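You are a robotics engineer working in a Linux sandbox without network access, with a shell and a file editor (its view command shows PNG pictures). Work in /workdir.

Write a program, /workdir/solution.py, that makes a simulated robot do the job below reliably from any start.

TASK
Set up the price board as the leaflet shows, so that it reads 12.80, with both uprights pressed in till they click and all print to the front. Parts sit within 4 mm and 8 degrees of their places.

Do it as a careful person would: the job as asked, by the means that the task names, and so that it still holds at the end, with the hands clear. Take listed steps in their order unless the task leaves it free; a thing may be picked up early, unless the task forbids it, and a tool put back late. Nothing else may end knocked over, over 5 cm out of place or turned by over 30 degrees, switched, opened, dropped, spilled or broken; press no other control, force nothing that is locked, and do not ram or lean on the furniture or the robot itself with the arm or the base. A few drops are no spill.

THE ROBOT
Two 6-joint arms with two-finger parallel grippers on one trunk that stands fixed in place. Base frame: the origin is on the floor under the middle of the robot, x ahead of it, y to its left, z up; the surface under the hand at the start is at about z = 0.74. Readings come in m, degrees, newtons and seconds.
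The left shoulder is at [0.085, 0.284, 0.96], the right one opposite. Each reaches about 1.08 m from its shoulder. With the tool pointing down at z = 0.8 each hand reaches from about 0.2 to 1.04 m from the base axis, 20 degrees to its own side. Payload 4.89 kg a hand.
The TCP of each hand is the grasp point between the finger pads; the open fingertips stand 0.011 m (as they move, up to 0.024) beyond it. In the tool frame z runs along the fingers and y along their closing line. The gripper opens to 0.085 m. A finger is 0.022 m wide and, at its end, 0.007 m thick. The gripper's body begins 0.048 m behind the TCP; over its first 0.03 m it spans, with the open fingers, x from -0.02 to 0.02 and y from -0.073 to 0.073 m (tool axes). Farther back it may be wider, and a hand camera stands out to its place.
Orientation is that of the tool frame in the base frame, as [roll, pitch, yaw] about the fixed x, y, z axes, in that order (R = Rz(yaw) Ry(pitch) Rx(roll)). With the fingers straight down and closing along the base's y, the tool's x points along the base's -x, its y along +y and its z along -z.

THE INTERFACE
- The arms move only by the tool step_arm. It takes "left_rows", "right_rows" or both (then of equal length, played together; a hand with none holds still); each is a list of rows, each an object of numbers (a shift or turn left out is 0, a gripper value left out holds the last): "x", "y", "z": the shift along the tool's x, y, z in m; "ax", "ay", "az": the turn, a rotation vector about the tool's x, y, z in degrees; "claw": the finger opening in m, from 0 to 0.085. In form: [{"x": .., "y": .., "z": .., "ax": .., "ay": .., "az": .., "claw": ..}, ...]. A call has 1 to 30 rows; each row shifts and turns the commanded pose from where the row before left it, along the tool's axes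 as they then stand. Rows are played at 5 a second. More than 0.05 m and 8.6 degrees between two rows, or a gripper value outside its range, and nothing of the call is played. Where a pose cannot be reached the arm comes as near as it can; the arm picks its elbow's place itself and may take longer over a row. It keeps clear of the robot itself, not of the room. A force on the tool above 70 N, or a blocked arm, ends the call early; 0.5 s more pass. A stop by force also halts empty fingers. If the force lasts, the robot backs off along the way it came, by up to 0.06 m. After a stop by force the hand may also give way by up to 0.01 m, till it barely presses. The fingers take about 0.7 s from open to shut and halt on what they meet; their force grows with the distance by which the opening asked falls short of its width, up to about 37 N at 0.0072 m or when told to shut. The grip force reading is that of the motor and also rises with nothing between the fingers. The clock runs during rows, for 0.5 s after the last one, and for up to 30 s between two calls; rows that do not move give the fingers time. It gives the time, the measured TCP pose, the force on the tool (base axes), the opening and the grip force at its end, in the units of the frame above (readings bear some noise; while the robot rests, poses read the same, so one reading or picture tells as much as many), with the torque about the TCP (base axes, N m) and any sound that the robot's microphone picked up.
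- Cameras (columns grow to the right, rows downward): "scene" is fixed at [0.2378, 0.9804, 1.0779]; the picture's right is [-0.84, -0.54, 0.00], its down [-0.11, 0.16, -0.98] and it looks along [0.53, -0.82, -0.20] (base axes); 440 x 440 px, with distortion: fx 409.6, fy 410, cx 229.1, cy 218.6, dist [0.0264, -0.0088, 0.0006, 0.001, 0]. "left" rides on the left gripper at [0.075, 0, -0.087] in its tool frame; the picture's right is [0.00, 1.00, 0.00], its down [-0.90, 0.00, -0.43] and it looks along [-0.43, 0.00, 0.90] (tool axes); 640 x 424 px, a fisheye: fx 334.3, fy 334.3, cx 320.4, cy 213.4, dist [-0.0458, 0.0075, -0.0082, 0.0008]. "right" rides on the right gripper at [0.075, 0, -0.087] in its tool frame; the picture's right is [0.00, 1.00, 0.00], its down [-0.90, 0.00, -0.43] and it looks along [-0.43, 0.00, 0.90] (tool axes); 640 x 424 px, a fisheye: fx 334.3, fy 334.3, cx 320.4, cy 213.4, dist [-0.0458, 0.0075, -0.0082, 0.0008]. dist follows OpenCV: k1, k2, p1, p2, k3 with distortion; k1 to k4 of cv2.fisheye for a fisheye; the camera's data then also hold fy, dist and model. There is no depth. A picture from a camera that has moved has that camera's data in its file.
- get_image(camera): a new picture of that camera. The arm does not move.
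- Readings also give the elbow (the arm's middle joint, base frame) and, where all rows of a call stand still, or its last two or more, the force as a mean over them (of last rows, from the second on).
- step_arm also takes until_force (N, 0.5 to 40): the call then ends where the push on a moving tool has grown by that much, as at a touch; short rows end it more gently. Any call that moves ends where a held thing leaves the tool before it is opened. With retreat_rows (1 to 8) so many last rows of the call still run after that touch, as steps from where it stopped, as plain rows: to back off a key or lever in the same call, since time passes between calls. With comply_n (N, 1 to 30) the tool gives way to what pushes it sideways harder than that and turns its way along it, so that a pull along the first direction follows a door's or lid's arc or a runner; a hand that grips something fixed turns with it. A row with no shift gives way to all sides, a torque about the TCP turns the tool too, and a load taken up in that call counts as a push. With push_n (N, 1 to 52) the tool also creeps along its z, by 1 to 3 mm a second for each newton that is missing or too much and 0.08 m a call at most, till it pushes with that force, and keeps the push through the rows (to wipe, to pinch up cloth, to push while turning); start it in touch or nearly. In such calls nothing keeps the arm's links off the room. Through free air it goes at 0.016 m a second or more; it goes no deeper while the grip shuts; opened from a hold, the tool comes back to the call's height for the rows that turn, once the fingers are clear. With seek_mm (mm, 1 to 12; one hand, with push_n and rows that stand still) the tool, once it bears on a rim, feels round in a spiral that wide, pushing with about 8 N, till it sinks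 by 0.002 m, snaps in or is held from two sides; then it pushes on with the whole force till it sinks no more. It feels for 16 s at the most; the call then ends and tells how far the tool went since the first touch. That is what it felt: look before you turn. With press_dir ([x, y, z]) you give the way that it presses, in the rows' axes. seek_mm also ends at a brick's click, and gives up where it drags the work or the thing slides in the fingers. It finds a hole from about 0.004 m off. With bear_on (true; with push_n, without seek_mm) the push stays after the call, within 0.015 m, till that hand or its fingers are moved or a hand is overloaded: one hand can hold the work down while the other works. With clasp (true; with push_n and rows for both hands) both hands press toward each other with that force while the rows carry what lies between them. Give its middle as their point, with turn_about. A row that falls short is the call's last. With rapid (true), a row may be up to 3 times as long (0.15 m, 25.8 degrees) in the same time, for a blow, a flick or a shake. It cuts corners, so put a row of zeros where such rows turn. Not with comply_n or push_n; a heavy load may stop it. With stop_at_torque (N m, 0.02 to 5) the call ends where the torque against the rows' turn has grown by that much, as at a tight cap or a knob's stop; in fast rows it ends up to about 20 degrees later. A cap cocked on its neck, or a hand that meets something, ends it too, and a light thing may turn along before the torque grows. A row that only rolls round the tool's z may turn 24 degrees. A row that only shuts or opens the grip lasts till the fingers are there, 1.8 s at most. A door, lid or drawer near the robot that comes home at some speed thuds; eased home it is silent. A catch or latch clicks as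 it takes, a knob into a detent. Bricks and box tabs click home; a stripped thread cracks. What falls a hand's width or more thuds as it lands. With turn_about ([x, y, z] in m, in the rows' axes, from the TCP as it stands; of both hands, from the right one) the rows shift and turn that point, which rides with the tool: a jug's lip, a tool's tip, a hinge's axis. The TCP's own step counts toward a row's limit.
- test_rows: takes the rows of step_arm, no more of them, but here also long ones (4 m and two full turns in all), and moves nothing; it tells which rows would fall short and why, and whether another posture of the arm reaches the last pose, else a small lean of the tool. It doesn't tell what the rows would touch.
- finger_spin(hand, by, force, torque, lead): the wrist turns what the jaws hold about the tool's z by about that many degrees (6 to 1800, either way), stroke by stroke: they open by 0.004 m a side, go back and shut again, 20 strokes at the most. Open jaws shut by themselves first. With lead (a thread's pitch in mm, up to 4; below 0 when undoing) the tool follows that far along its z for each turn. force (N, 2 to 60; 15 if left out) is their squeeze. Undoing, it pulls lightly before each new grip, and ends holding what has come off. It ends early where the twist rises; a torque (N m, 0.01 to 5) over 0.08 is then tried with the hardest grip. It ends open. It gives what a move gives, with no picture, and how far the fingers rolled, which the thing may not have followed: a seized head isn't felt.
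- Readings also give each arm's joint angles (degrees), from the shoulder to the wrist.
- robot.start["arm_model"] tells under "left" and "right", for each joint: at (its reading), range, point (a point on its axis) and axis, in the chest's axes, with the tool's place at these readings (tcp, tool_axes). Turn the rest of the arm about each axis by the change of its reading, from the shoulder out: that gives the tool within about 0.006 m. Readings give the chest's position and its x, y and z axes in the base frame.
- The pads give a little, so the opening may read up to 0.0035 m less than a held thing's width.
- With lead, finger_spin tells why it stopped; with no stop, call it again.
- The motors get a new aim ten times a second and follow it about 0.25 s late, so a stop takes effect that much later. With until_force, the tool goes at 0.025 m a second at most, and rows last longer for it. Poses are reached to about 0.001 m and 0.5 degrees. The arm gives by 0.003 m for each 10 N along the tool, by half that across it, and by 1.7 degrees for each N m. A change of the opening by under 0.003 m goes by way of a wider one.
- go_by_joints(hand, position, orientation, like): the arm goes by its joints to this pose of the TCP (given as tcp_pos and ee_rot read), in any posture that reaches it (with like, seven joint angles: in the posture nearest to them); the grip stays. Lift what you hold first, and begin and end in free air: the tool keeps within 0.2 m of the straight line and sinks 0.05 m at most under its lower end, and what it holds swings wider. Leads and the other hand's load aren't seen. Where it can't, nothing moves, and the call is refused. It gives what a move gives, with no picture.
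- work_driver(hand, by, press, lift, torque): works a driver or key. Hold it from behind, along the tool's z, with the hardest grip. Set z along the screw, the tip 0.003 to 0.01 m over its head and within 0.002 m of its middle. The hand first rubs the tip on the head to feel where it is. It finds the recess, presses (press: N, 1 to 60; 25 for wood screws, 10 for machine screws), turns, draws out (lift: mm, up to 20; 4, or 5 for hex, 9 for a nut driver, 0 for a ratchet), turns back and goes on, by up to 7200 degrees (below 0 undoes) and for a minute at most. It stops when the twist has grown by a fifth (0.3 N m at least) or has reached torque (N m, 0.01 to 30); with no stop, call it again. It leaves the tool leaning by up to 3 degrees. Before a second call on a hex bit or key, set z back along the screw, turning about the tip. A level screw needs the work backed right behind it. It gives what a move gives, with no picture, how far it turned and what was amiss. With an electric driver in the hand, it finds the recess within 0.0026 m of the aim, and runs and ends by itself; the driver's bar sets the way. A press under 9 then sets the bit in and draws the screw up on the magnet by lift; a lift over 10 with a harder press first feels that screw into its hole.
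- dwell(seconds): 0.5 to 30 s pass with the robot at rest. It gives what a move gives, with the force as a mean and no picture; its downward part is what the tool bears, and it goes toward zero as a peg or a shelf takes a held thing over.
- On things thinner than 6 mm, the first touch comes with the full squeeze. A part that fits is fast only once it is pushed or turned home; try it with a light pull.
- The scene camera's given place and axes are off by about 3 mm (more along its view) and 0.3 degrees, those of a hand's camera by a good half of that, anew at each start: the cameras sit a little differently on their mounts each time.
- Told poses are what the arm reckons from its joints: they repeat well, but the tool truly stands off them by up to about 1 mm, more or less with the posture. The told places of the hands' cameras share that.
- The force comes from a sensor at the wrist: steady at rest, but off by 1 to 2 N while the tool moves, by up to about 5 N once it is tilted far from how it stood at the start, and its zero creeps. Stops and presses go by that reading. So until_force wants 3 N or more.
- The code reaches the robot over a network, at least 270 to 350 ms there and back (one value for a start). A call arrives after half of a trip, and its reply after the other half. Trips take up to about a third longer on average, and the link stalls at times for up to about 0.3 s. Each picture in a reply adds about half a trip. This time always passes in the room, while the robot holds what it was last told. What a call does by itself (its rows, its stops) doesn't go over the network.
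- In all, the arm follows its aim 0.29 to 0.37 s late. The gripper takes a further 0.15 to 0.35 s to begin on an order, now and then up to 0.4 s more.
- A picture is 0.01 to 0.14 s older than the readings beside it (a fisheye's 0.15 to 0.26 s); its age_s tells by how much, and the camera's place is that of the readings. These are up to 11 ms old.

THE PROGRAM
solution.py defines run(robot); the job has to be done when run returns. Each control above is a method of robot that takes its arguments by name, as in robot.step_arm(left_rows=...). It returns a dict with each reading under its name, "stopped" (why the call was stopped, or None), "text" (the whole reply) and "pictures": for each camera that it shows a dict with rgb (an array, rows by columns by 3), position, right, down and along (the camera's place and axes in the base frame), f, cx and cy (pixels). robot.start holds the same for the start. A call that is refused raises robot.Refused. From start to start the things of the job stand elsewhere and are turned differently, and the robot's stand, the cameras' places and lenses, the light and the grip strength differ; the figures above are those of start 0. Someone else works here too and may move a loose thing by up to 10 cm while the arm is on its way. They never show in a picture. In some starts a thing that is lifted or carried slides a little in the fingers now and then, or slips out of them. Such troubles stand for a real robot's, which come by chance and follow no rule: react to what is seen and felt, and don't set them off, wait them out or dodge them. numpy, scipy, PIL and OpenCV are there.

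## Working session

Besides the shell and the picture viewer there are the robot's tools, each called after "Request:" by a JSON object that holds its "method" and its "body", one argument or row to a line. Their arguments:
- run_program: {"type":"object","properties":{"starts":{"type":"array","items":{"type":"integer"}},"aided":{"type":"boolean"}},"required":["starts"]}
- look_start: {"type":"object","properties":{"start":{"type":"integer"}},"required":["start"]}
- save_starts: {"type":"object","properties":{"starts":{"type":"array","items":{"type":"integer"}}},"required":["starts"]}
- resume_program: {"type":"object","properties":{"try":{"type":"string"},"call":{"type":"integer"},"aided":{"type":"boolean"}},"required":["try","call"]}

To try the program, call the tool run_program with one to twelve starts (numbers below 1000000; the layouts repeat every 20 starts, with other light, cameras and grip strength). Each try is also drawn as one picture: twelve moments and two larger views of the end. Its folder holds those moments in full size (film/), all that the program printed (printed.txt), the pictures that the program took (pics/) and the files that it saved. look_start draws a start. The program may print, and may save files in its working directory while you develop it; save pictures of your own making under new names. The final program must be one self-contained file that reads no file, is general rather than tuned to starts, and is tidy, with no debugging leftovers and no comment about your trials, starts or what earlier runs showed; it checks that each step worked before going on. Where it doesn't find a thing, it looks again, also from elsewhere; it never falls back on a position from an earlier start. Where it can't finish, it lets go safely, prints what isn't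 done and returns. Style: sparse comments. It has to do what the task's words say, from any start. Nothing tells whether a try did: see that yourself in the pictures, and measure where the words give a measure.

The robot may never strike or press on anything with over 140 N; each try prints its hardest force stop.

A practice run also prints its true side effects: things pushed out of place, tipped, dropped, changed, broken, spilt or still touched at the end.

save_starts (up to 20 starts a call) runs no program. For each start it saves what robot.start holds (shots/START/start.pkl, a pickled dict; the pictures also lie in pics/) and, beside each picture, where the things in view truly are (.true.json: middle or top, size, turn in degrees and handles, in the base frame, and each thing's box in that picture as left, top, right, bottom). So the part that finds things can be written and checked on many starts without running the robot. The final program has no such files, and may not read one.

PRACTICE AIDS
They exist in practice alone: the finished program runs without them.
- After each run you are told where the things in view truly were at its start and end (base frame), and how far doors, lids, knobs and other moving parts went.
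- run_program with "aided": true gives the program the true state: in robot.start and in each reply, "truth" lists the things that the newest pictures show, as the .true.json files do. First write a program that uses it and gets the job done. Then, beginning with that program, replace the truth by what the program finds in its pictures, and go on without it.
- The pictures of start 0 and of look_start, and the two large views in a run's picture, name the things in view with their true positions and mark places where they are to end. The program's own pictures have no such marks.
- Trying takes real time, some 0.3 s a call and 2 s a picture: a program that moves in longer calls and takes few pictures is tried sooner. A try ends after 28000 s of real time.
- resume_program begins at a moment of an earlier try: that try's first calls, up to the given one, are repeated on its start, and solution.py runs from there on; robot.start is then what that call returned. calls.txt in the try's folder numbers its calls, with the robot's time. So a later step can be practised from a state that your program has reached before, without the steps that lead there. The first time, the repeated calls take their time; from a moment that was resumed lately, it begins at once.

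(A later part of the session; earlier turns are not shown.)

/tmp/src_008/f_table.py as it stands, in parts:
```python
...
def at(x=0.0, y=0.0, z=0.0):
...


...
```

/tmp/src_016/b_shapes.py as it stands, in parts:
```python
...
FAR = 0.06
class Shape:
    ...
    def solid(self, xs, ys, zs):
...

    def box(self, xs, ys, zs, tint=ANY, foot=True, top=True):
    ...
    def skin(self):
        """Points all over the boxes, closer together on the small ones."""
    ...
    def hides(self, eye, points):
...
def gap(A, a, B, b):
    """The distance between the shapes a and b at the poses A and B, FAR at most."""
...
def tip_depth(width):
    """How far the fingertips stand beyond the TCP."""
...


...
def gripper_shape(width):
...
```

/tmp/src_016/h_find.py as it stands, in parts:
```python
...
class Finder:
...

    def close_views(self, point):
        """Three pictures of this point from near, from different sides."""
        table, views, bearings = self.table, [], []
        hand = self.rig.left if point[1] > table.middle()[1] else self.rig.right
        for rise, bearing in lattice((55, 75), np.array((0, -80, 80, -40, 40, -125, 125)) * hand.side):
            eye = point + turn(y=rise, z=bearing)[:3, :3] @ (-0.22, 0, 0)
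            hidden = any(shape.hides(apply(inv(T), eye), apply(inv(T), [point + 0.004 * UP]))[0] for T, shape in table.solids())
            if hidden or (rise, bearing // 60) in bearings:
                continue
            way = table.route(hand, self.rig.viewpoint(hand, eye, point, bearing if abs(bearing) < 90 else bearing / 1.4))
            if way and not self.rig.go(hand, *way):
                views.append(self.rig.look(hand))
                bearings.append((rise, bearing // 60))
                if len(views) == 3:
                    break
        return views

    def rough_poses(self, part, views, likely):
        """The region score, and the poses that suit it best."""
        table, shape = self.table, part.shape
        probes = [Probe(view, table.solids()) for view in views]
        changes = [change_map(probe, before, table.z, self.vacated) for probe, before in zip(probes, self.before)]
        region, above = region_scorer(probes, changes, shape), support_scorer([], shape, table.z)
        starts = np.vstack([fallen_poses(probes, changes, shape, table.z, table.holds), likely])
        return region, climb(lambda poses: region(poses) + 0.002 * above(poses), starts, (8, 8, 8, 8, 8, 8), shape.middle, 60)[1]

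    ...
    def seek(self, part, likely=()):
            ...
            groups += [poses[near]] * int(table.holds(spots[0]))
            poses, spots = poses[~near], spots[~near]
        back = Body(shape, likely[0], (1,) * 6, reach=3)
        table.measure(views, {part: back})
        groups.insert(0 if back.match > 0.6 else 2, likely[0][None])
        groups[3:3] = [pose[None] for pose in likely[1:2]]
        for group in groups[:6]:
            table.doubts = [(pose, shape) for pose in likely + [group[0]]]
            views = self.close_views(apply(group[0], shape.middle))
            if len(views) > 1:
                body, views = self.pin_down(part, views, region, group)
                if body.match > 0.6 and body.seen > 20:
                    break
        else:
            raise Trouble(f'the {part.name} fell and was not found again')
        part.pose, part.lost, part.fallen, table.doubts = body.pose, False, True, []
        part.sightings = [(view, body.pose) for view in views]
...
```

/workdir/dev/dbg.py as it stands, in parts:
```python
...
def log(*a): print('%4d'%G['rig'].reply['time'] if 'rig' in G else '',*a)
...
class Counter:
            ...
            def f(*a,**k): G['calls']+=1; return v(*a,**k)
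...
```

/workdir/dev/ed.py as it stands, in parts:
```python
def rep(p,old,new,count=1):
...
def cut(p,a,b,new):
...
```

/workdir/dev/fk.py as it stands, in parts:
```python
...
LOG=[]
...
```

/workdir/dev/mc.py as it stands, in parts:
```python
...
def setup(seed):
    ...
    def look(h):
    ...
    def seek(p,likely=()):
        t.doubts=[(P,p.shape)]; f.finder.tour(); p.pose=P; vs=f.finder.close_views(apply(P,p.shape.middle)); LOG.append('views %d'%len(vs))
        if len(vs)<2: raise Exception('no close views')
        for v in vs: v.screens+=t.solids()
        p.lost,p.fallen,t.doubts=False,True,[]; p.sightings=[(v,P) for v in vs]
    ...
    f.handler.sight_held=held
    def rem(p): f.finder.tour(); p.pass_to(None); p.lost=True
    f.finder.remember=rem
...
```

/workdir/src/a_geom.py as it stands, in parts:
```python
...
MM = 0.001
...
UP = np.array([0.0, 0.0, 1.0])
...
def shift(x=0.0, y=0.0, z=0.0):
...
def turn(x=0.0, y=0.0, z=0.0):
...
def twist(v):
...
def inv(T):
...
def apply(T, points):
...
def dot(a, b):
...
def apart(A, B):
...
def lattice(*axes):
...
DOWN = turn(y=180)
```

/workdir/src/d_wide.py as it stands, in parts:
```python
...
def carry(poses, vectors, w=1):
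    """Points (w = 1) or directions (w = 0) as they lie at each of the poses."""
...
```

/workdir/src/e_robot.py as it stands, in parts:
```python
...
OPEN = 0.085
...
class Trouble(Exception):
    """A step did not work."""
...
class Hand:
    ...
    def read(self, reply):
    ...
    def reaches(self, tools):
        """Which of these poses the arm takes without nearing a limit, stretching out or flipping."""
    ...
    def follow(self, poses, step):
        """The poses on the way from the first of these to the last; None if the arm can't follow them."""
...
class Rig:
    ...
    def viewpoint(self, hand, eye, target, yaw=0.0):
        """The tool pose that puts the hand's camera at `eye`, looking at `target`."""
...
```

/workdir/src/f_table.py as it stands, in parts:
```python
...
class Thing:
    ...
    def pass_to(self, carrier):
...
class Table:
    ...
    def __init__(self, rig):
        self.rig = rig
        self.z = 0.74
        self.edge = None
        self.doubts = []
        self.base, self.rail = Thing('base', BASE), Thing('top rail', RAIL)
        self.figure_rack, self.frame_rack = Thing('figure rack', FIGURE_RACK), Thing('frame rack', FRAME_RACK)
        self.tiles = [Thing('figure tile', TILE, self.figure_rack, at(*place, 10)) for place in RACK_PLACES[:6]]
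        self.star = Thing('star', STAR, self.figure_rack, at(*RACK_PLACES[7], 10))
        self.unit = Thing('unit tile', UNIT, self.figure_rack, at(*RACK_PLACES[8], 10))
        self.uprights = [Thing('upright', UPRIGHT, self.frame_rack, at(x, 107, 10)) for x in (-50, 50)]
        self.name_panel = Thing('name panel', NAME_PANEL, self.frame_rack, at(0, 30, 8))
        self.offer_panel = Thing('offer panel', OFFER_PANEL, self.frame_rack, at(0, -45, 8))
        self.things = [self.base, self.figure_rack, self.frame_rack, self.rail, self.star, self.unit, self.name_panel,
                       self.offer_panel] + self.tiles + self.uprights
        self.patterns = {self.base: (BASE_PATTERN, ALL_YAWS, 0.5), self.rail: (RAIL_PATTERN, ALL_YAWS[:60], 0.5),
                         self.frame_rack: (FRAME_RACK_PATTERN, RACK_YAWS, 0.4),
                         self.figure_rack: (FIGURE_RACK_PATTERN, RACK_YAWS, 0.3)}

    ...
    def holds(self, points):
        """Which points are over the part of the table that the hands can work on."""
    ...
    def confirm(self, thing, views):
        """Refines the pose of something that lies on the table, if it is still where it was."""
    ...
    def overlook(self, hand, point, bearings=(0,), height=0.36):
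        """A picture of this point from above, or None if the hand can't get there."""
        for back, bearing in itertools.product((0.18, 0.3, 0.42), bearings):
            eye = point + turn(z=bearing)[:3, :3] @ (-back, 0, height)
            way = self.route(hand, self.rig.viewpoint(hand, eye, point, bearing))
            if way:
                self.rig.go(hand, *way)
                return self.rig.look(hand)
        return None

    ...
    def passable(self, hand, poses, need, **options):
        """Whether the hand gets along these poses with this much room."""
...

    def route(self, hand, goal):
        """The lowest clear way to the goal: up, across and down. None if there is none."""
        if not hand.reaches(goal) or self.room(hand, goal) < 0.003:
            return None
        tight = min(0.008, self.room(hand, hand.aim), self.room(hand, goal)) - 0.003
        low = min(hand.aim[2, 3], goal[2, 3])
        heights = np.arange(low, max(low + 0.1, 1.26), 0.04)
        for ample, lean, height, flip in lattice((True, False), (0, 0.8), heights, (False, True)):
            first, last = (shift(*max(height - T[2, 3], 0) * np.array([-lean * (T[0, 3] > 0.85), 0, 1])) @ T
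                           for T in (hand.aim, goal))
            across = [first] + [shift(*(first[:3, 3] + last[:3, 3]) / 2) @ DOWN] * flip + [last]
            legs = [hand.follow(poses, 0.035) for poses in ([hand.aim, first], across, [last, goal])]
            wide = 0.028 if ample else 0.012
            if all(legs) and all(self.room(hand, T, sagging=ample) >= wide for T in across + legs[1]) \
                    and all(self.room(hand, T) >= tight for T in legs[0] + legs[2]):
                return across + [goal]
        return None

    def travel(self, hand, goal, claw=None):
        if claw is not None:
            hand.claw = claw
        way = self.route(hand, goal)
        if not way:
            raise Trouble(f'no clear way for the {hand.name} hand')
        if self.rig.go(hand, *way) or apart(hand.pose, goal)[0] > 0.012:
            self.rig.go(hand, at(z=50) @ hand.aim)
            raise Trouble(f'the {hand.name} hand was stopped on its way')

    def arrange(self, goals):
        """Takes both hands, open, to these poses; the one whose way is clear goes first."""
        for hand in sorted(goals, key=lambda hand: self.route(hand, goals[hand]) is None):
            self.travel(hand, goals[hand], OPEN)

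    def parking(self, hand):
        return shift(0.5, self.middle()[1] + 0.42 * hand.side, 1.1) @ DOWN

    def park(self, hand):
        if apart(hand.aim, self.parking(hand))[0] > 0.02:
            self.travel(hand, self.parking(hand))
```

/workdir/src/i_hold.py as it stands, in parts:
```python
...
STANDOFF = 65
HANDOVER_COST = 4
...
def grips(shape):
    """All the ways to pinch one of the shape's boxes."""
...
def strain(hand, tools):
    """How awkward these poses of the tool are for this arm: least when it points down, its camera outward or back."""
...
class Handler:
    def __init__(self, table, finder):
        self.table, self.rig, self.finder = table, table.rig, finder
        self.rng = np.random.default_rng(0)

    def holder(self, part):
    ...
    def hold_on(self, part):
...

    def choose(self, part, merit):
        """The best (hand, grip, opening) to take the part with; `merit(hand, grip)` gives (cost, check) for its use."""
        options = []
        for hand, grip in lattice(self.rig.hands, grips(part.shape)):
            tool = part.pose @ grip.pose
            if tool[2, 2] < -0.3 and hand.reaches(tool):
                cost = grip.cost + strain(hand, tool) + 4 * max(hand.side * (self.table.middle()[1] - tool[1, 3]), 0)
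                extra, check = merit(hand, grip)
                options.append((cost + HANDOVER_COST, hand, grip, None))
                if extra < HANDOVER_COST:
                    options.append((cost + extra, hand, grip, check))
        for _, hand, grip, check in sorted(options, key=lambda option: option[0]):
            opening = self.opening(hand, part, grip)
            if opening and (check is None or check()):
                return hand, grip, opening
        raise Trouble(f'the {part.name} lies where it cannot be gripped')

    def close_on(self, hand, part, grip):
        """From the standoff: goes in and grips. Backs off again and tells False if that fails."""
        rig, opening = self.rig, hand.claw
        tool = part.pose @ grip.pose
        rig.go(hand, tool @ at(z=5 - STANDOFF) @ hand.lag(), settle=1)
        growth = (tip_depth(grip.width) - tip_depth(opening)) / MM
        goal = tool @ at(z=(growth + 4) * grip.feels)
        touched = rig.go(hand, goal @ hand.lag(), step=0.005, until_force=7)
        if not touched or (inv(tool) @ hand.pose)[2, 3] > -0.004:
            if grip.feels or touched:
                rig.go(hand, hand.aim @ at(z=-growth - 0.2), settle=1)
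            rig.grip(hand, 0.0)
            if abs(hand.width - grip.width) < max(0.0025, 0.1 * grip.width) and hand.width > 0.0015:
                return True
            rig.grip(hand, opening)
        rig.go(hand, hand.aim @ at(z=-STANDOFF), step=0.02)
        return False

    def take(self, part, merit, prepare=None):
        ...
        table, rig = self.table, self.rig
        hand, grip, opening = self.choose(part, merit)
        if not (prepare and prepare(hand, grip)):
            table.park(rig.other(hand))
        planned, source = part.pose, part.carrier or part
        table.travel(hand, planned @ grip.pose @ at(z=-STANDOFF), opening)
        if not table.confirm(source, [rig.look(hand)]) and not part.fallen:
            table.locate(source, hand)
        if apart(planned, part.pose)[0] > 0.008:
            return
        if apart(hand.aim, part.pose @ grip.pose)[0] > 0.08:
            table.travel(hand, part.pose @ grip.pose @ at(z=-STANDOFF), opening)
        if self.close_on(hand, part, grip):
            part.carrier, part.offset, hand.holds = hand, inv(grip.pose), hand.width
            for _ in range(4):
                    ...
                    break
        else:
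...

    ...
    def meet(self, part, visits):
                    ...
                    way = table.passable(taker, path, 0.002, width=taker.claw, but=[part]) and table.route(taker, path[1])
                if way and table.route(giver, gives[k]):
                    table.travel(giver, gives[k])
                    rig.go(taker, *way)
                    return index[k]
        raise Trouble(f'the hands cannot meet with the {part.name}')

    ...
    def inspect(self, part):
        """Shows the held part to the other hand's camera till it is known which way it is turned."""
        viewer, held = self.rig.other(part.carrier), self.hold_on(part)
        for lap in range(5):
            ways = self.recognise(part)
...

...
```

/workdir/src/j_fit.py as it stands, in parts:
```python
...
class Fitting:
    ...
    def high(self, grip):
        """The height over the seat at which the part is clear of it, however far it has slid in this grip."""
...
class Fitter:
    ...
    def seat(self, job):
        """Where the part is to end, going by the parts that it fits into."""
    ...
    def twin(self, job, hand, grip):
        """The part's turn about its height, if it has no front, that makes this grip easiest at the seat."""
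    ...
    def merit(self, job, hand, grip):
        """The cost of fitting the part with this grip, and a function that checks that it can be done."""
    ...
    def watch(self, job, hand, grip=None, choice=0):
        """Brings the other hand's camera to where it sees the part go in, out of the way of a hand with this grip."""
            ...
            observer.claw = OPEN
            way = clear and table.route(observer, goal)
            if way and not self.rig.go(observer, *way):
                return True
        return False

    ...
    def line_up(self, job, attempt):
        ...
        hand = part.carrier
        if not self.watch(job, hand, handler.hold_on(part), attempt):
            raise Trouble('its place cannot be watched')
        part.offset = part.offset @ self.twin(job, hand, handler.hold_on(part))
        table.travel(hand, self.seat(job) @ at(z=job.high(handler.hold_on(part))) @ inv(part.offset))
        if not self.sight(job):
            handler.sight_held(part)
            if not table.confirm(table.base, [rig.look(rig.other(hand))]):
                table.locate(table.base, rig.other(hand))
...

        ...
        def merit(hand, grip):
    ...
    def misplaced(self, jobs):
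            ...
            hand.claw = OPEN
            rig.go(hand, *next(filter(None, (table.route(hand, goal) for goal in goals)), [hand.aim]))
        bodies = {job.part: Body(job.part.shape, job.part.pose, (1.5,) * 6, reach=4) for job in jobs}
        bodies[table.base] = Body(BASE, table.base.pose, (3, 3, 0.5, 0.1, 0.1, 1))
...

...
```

View /workdir/v/a.png

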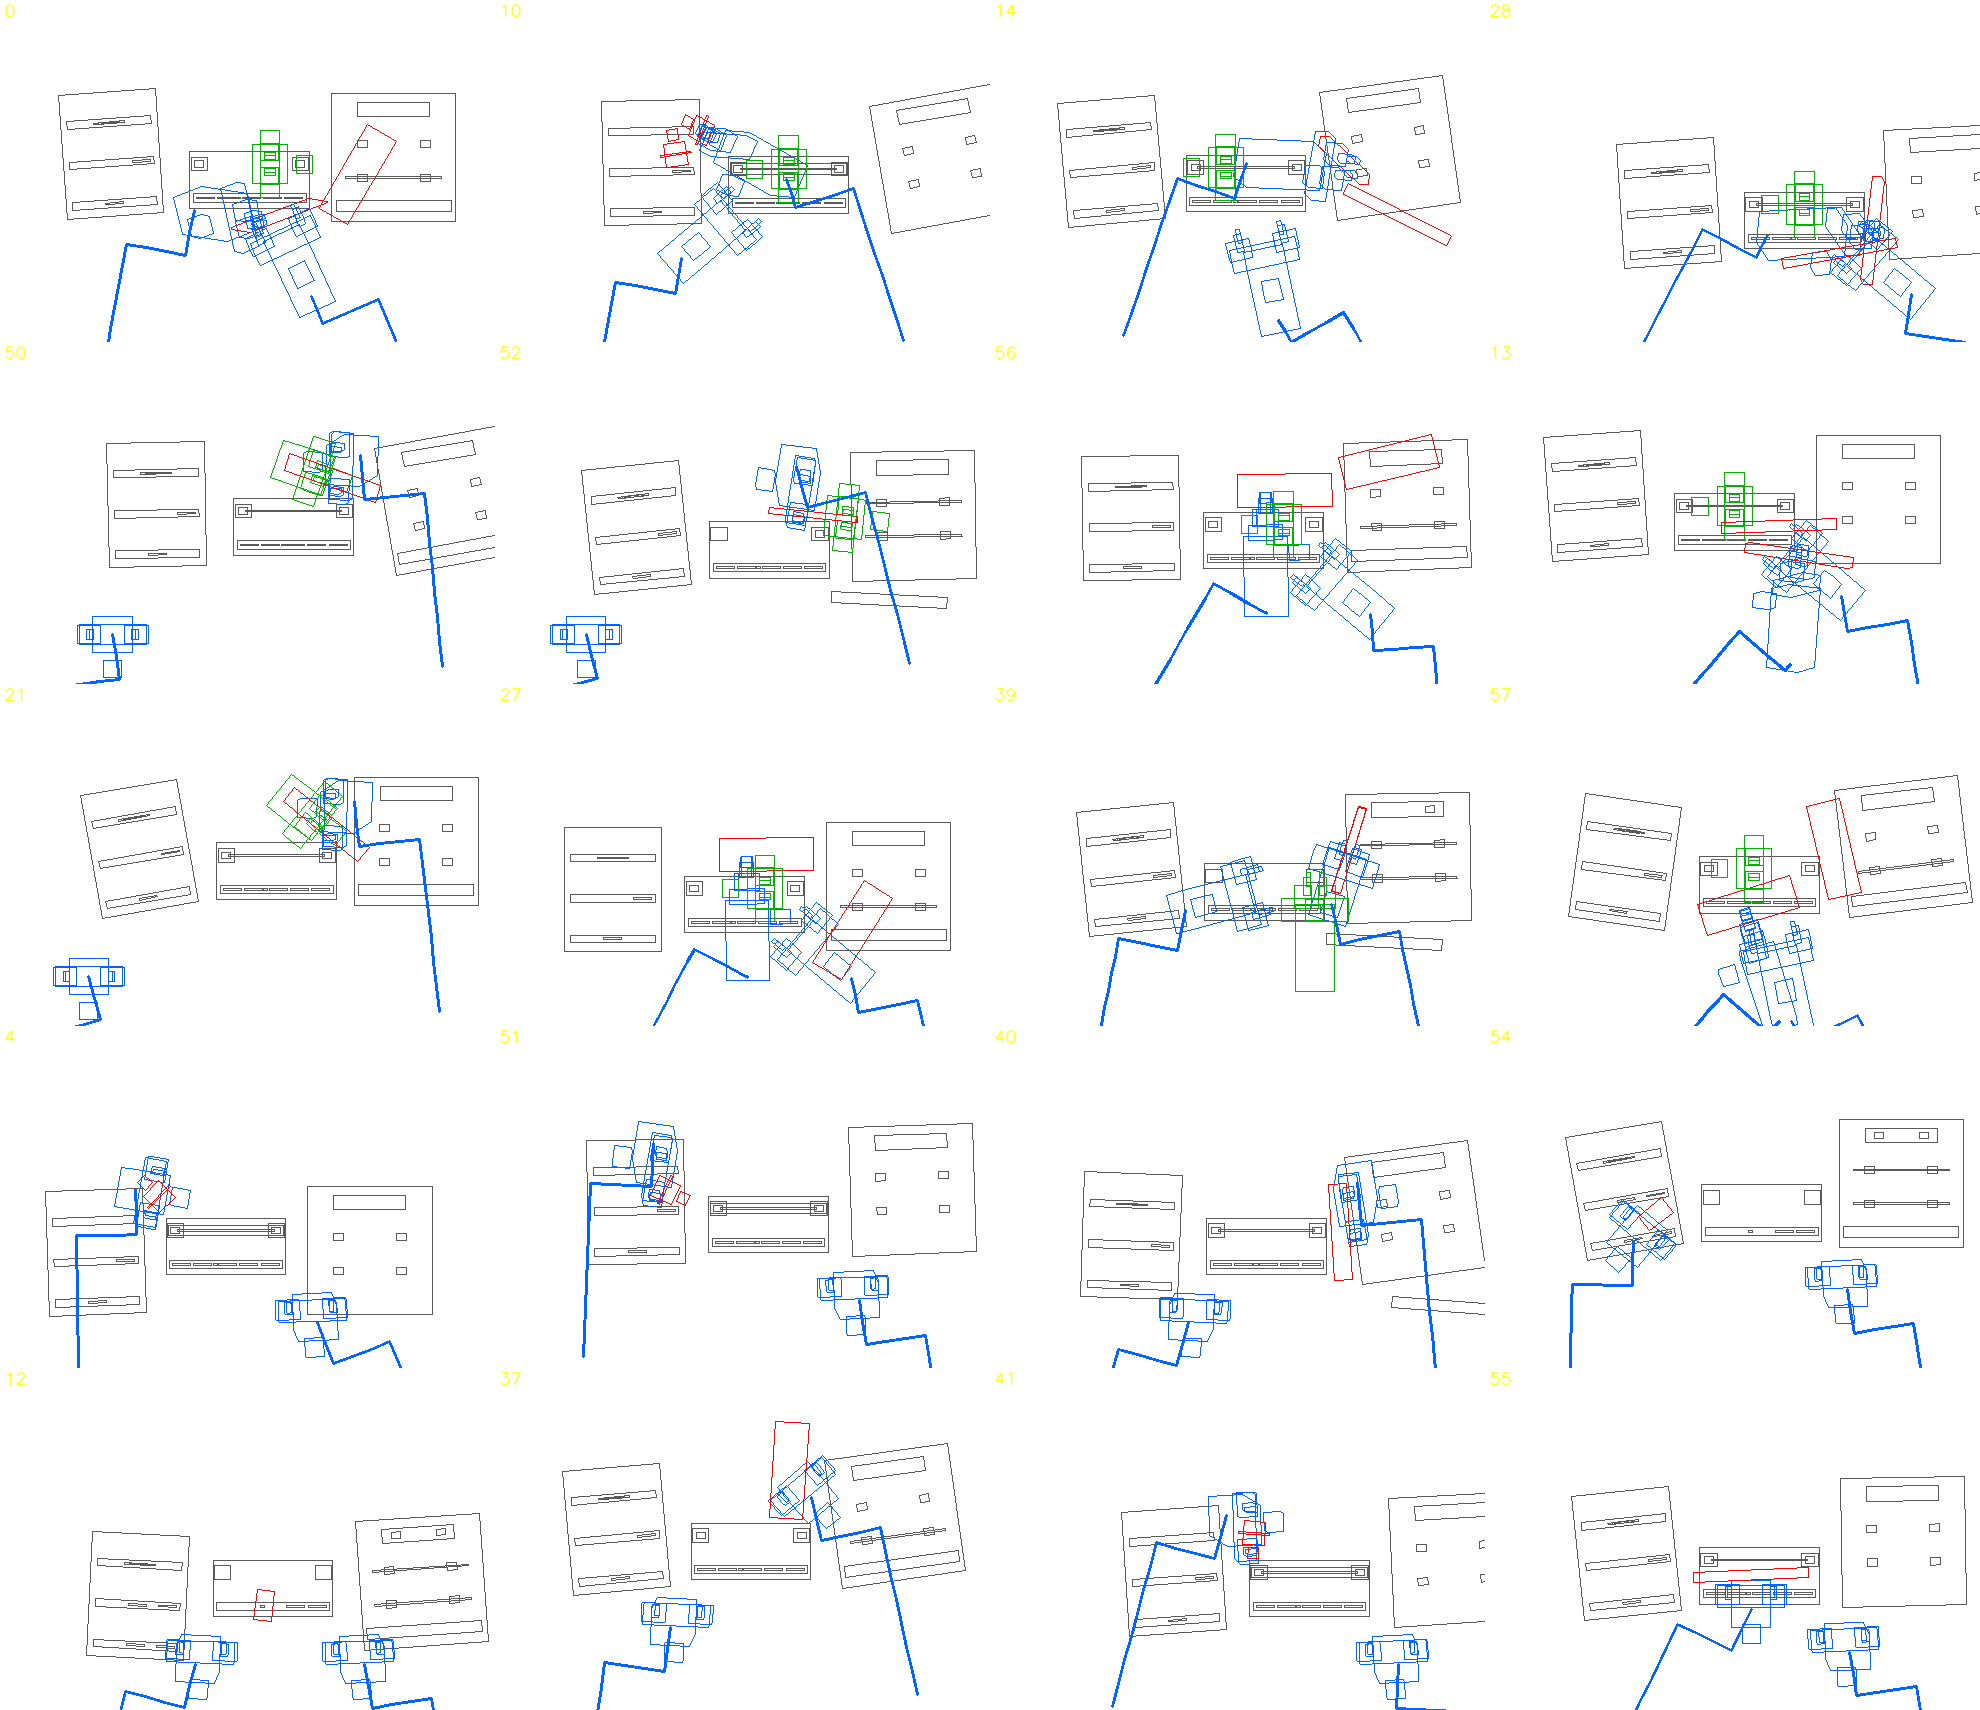

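```bash
cd /workdir && cat > dev/t.py <<'E'
exec(open('/workdir/dev/ed.py').read())
p='src/f_table.py'
cut(p,'    def route(self','    def arrange(','''    def route(self, hand, goal):
        """The lowest clear way to the goal: up, across and down, else a detour. None if there is none."""
        if not hand.reaches(goal) or self.room(hand, goal) < 0.001:
            return None
        tight = min(0.008, self.room(hand, hand.aim), self.room(hand, goal)) - 0.002
        low = min(hand.aim[2, 3], goal[2, 3])
        heights = np.arange(low, max(low + 0.1, 1.26), 0.04)
        for ample, lean, height, flip in lattice((True, False), (0, 0.8), heights, (False, True)):
            first, last = (shift(*max(height - T[2, 3], 0) * np.array([-lean * (T[0, 3] > 0.85), 0, 1])) @ T
                           for T in (hand.aim, goal))
            across = [first] + [shift(*(first[:3, 3] + last[:3, 3]) / 2) @ DOWN] * flip + [last]
            legs = [hand.follow(poses, 0.035) for poses in ([hand.aim, first], across, [last, goal])]
            wide = 0.028 if ample else 0.012
            if all(legs) and all(self.room(hand, T, sagging=ample) >= wide for T in across + legs[1]) \\
                    and all(self.room(hand, T) >= tight for T in legs[0] + legs[2]):
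                return across + [goal]
        return self.detour(hand, goal)

    def detour(self, hand, goal):
        """Grows random clear ways from the hand and from the goal till two of them can be joined."""
        trees = [[([T], self.room(hand, T))] for T in (hand.aim, goal)]
        for lap in range(400):
            tree, others = trees[lap % 2], trees[1 - lap % 2]
            way, room = tree[-1 - min(int(self.rng.exponential(3)), len(tree) - 1)]
            size = self.rng.choice((0.15, 0.4, 1))
            step = shift(*size * self.rng.normal((-0.02, 0, 0.04), 0.06)) @ way[-1]
            step = step @ twist(size * self.rng.normal((0, 0, -0.03, 0, 0, 0), (0, 0, 0.02, 0.25, 0.25, 0.6)))
            roomy = min(self.room(hand, step), 0.02) if hand.reaches(step) else -1
            if roomy < min(room, 0.015) or step[2, 3] > 1.3 or not self.passable(hand, [way[-1], step], min(room, 0.015) - 0.002):
                continue
            tree.append((way + [step], roomy))
            rest, room = min(others, key=lambda other: np.dot(apart(step, other[0][-1]), (1, 0.003)) - 10 * min(other[1], 0.02))
            if min(room, roomy) > 0.012 and self.passable(hand, [step, rest[-1]], 0.012):
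                return ((rest + [step] + way[::-1]) if lap % 2 else (way + [step] + rest[::-1]))[1:]
        return None

    def drive(self, hand, way):
        """Tells whether the hand got to the end of the way. It backs off if it was stopped."""
        if not way:
            return False
        if self.rig.go(hand, *way) or apart(hand.pose, way[-1])[0] > 0.012:
            self.rig.go(hand, at(z=50) @ hand.aim)
            return False
        return True

    def visit(self, hand, goal):
        """Takes the hand to the goal if it can get there; the other hand makes way if it is empty."""
        other = self.rig.other(hand)
        if not hand.reaches(goal) or self.room(hand, goal, arms=False) < 0.001:
            return False
        way = self.route(hand, goal)
        if not way and not other.holds and not self.parked(other) and self.drive(other, self.route(other, self.parking(other))):
            way = self.route(hand, goal)
        return self.drive(hand, way)

    def travel(self, hand, goal, claw=None):
        if claw is not None:
            hand.claw = claw
        if not self.visit(hand, goal):
            raise Trouble(f'no clear way for the {hand.name} hand')

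''')
rep(p,'''    def park(self, hand):
        if apart(hand.aim, self.parking(hand))[0] > 0.02:
''','''    def parked(self, hand):
        return apart(hand.aim, self.parking(hand))[0] < 0.02

    def park(self, hand):
        if not self.parked(hand):
''')
rep(p,'''            way = self.route(hand, self.rig.viewpoint(hand, eye, point, bearing))
            if way:
                self.rig.go(hand, *way)
                return''','''            if self.visit(hand, self.rig.viewpoint(hand, eye, point, bearing)):
                return''')
rep(p,'        self.doubts = []\n','        self.doubts = []\n        self.rng = np.random.default_rng(0)\n')
p='src/h_find.py'
cut(p,'    def close_views(','    def rough_poses(','''    def close_views(self, pose, shape):
        """Three pictures of the shape at this pose, from near and from different sides."""
        table, views, sides = self.table, [], []
        target, points = apply(pose, shape.middle), apply(pose, shape.skin[::len(shape.skin) // 30]) + 0.004 * UP
        hands = sorted(self.rig.hands, key=lambda hand: hand.side * (table.middle()[1] - target[1]))
        for least, distance, hand, rise, bearing in lattice((0.7, 0.35), (0.22, 0.3, 0.37), hands, (55, 75),
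                                                            (0, -80, 80, -40, 40, -125, 125)):
            bearing *= hand.side
            side = turn(y=rise, z=bearing)[:3, 0]
            eye = target - distance * side
            hidden = np.any([solid.hides(apply(inv(T), eye), apply(inv(T), points)) for T, solid in table.solids()], axis=0)
            if hidden.mean() > 1 - least or any(side @ other > 0.93 for other in sides):
                continue
            goals = [self.rig.viewpoint(hand, eye, target, yaw) for yaw in (np.clip(bearing, -90, 90), 0)]
            if any(table.room(hand, goal, arms=False) > 0.012 and table.visit(hand, goal) for goal in goals):
                views.append(self.rig.look(hand))
                sides.append(side)
                if len(views) == 3:
                    break
        return views

''')
rep(p,'self.close_views(apply(group[0], shape.middle))','self.close_views(group[0], shape)')
p='src/i_hold.py'
rep(p,'        self.rng = np.random.default_rng(0)\n','')
rep(p,'self.rng','table.rng',0)
rep(p,'''        viewer, held = self.rig.other(part.carrier), self.hold_on(part)
''','''        table, viewer, held = self.table, self.rig.other(part.carrier), self.hold_on(part)
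''')
cut(p,'    def choose(self','    def close_on(','''    def likely_grips(self, part, pose):
        """The (hand, grip) pairs that are in reach and seem free if the part lies at this pose."""
        table, options = self.table, np.array(grips(part.shape))
        tools = pose @ np.array([grip.pose for grip in options])
        reached = np.array([hand.reaches(tools) & (tools[:, 2, 2] < -0.3) for hand in self.rig.hands])
        solids = [solid for solid in table.solids(but=[part]) if gap(pose, part.shape, *solid) < FAR]
        for width in {grip.width for grip in options}:
            some = reached.any(0) & [grip.width == width for grip in options]
            corners = np.vstack([lattice(*box.T) for box in gripper_shape(min(width + 0.007, OPEN)).boxes])
            points = carry(tools[some] @ at(z=-1.5), corners)
            rooms = [points[..., 2] - table.z] + [shape.distance(apply(inv(T), points)) for T, shape in solids]
            reached[:, some] &= np.min(rooms, axis=(0, 2)) > 0.001
        return [(hand, grip) for hand, good in zip(self.rig.hands, reached) for grip in options[good]]

    def choices(self, part, merit):
        """(hand, grip, opening) to take the part with, the best first; `merit(hand, grip)` gives (cost, check) for its use."""
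        options = []
        for hand, grip in self.likely_grips(part, part.pose):
            tool = part.pose @ grip.pose
            cost = grip.cost + strain(hand, tool) + 4 * max(hand.side * (self.table.middle()[1] - tool[1, 3]), 0)
            extra, check = merit(hand, grip)
            options.append((cost + HANDOVER_COST, hand, grip, None))
            if extra < HANDOVER_COST:
                options.append((cost + extra, hand, grip, check))
        for _, hand, grip, check in sorted(options, key=lambda option: option[0]):
            opening = self.opening(hand, part, grip)
            if opening and (check is None or check()):
                yield hand, grip, opening

    def slides(self, part):
        """Clear shifts of a lying part, those first after which it is best to get at."""
        table, shape, options = self.table, part.shape, []
        solids, middle = table.solids(but=[part]), apply(part.pose, shape.middle)
        for bearing, length in lattice(range(0, 360, 20), np.arange(0.015, 0.17, 0.015)):
            move = length * turn(z=bearing)[:3, 0]
            if length < 0.02 or clear:
                pose = shift(*move) @ part.pose
                clear = table.holds(middle + move - (0.06, 0, 0)) and all(gap(at(z=1.5) @ pose, shape, *s) > 0 for s in solids)
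                if clear and round(length / 0.015) in (1, 2, 4, 7, 11):
                    options.append((np.log(1 + min(len(self.likely_grips(part, pose)), 40)) - 8 * length, move))
        return [move for _, move in sorted(options, key=lambda option: -option[0] + 0.3 * table.rng.random())]

    def nudge(self, part):
        """Slides a part that can't be gripped where it lies, with the shut fingertips pressed on its top."""
        table, rig, shape = self.table, self.rig, part.shape
        column = apply(part.pose, shape.middle) + np.outer(np.arange(0, 0.05, MM), UP)
        top = column[np.argmax(shape.distance(apply(inv(part.pose), column)) > 0)]
        hands = sorted(rig.hands, key=lambda hand: hand.side * (table.middle()[1] - top[1]))
        tips = np.array(lattice((-0.011, 0.011), (-0.007, 0.007), [tip_depth(0)]))
        for move, lean, hand, bearing, roll in lattice(self.slides(part)[:8], (0, 20, 35, 48), hands, (0, -40, 40), (0, 180, 90, -90)):
            tool = turn(y=-lean, z=bearing) @ DOWN @ turn(z=roll)
            corners = apply(tool, tips)
            tool = shift(*top - corners[corners[:, 2] < corners[:, 2].min() + MM].mean(0)) @ tool
            path = [at(z=3) @ tool, at(z=35) @ tool, at(z=3) @ tool, shift(*move) @ at(z=3) @ tool, shift(*move) @ at(z=35) @ tool]
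            if table.passable(hand, path, 0.0015, width=0.0, but=[part], arms=False):
                hand.claw = 0.0
                if table.visit(hand, path[1]):
                    break
        else:
            raise Trouble(f'the {part.name} lies where it cannot be gripped')
        if rig.go(hand, at(z=-8) @ tool, step=0.004, until_force=6):
            rig.go(hand, shift(*move) @ hand.aim, step=0.006)
        rig.go(hand, at(z=35) @ hand.aim)
        part.pass_to(None)
        part.lost = True

''')
cut(p,'        hand, grip, opening = self.choose(part, merit)','        if not table.confirm(source','''        planned, source = part.pose, part.carrier or part
        for hand, grip, opening in itertools.islice(self.choices(part, merit), 6):
            if part.fallen or not (prepare and prepare(hand, grip)):
                table.park(rig.other(hand))
            hand.claw = opening
            if table.visit(hand, planned @ grip.pose @ at(z=-STANDOFF)):
                break
        else:
            return self.nudge(part)
''')
rep(p,'''                if way and table.route(giver, gives[k]):
                    table.travel(giver, gives[k])
                    rig.go(taker, *way)
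                    return index[k]''','''                if way and table.drive(giver, table.route(giver, gives[k])) and table.drive(taker, way):
                    return index[k]
                table.park(taker)''')
p='src/j_fit.py'
rep(p,'''        if not self.watch(job, hand, handler.hold_on(part), attempt):
            raise Trouble('its place cannot be watched')
        part.offset = part.offset @ self.twin(job, hand, handler.hold_on(part))
        table.travel(hand, self.seat(job) @ at(z=job.high(handler.hold_on(part))) @ inv(part.offset))
''','''        part.offset = part.offset @ self.twin(job, hand, handler.hold_on(part))
        table.travel(hand, self.seat(job) @ at(z=job.high(handler.hold_on(part))) @ inv(part.offset))
        if not self.watch(job, hand, handler.hold_on(part), attempt):
            raise Trouble('its place cannot be watched')
''')
rep(p,'''            way = clear and table.route(observer, goal)
            if way and not self.rig.go(observer, *way):
''','''            if clear and table.visit(observer, goal):
''')
rep(p,'''            rig.go(hand, *next(filter(None, (table.route(hand, goal) for goal in goals)), [hand.aim]))
''','''            any(table.drive(hand, table.route(hand, goal)) for goal in goals)
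''')
rep('dev/mc.py','close_views(apply(P,p.shape.middle))','close_views(P,p.shape)')
rep('dev/mc.py','''    def rem(p):''','''    oslides=f.handler.slides
    def slides(p): S['moves']=oslides(p); return S['moves']
    f.handler.slides=slides; onudge=f.handler.nudge
    def nudge(p):
        nonlocal P
        og=rig.go
        def go(h,*r,**k):
            if k.get('until_force'): og(h,at(z=8)@r[0]); return 'touch'
            if k.get('step')==0.006: S['move']=r[0][:3,3]-h.aim[:3,3]
            return og(h,*r,**k)
        rig.go=go
        try: onudge(p)
        finally: rig.go=og
        LOG.append('nudge%s'%(S['move'][:2]/MM).round()); P=shift(*S['move'])@P
        Ps=[at(z=-d)@P for d in range(60)]
        P=next((Q for Q in Ps if apply(Q,p.shape.skin)[:,2].min()<t.z+0.0007 or min(gap(Q,p.shape,*s) for s in t.solids())<0.0007),P)
    f.handler.nudge=nudge
    def rem(p):''')
E
python3 dev/t.py; cat > mc.sh <<'E'
#!/bin/bash
cd /workdir; export OMP_NUM_THREADS=1 OPENBLAS_NUM_THREADS=1
timeout ${T:-560} python3 dev/mc.py "list($1)[0::2]" $2 > /tmp/mc0.txt 2>&1 &
timeout ${T:-560} python3 dev/mc.py "list($1)[1::2]" $2 > /tmp/mc1.txt 2>&1; wait
E
chmod +x mc.sh; ./mc.sh "(0,10,14,28,50,52,56,13,21,27,39,57,4,51,40,54,12,37,41,55)"; cat /tmp/mc[01].txt | cut -c1-200
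```

```text
0 L17 name panel [ 762. -194.  768.] [-0.  1.  0.] ok 7s views 3 r meet meet l
14 L3 top rail [ 673. -305.  757.] [ 0.  -0.1  1. ] ok 6s views 3 r meet l
50 L15 offer panel [ 848. -139.  742.] [-0. -1.  0.] ok 8s views 3 r meet l
56 L7 name panel [ 883. -287.  776.] [-0. -1. -0.] ok 5s views 3 r meet l
21 L6 offer panel [ 838. -125.  746.] [ 0.  1. -0.] ok 7s views 3 r meet l
39 L19 upright [ 779. -198.  754.] [0. 1. 0.] ok 2s views 3 r
4 L14 star [778. 254. 742.] [ 0. -1.  0.] FAIL Trouble('the star is not fitted: it did not go in' 63s views 3 nudge[15.  0.] nudge[  3. -15.] nudge[-3. 15.] nudge[ -3. -15.] nudge[14.  5.] nudge[-11. 
40 L11 offer panel [ 692. -180.  742.] [-0.  1. -0.] ok 9s views 3 nudge[28. 10.] views 3 r meet meet l
12 L12 figure tile [622.  13. 776.] [ 0. -1.  0.] ok 7s views 3 r meet meet l
41 L13 star [772.  13. 742.] [ 0. -1. -0.] ok 3s views 3 l meet r
10 L15 star [817. 200. 766.] [-0.1  1.  -0. ] ok 3s views 3 l meet meet r
28 L13 top rail [ 587. -188.  765.] [0. 1. 0.] ok 5s views 3 r meet l
52 L19 upright [ 765. -107.  753.] [ 1. -0. -0.] ok 8s views 3 r meet l
13 L17 top rail [741. -54. 765.] [ 0.  0. -1.] ok 3s views 3 r meet meet l
27 L0 name panel [ 603. -195.  772.] [-0. -1. -0.] ok 7s views 3 r meet l
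57 L1 name panel [ 783. -176.  748.] [-0.   1.   0.1] ok 4s views 3 r meet meet l
51 L7 star [781. 212. 748.] [-0. -1.  0.] FAIL Exception('gave up') 1s views 3 T:the star lies where it cannot be gripped
54 L6 figure tile [732. 220. 748.] [-0.  1. -0.] ok 4s views 3 nudge[ 10. -59.] views 3 l meet r
37 L3 name panel [923. -54. 742.] [-0. -1. -0.] FAIL Trouble('the name panel is not fitted: it did not  58s views 3 nudge[15.  0.] nudge[14.  5.] nudge[-15.   0.] nudge[-7. 13.] nudge[ 11. -10.] nudge
55 L19 top rail [690.   9. 766.] [ 0.  1. -0.] ok 25s views 3 nudge[ -7. -13.] views 3 nudge[  3. -15.] views 3 nudge[  3. -15.] views 3 r
```

```bash
cd /workdir && ls && wc -l src/*.py && cat mk.sh mc.sh lg.sh ev.sh
```

```text
dev
ev.sh
lg.sh
mc.sh
mk.sh
pics
runs
shots
solution.py
src
start0
v
    86 src/a_geom.py
   273 src/b_shapes.py
   195 src/c_vision.py
   102 src/d_search.py
   215 src/d_wide.py
   183 src/e_robot.py
   273 src/f_table.py
   154 src/g_base.py
    99 src/h_find.py
   322 src/i_hold.py
   332 src/j_fit.py
    39 src/k_run.py
  2273 total
#!/bin/sh
cd /workdir; cat src/*.py dev/dbg.py dev/$1.py > solution.py
#!/bin/bash
cd /workdir; export OMP_NUM_THREADS=1 OPENBLAS_NUM_THREADS=1
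timeout ${T:-560} python3 dev/mc.py "list($1)[0::2]" $2 > /tmp/mc0.txt 2>&1 &
timeout ${T:-560} python3 dev/mc.py "list($1)[1::2]" $2 > /tmp/mc1.txt 2>&1; wait
#!/bin/sh
# usage: lg.sh run start from to
grep -v '^ *$' /workdir/runs/$1_start$2/printed.txt | sed 's/stops so far: [0-9]*, the hardest at [0-9]* N *|* *//' | grep -v '!! \[\[' | awk -v a=${3:-0} -v b=${4:-99999} '($1+0>=a && $1+0<=b) || $1+0==0' | sed -E 's/ +/ /g; s/\[ /[/g; s/np.float64//g' | cut -c1-${5:-170}
#!/bin/sh
# events only
for d in /workdir/runs/$1_start*; do s=${d##*start}; echo "== $s"; /workdir/lg.sh $1 $s | grep -v -E 'heard: snap|bring -5 True|close True|PART|^ ?[0-9]+ base' | awk '!/ sight/ || /MOVED/' | head -${2:-30}; done
```

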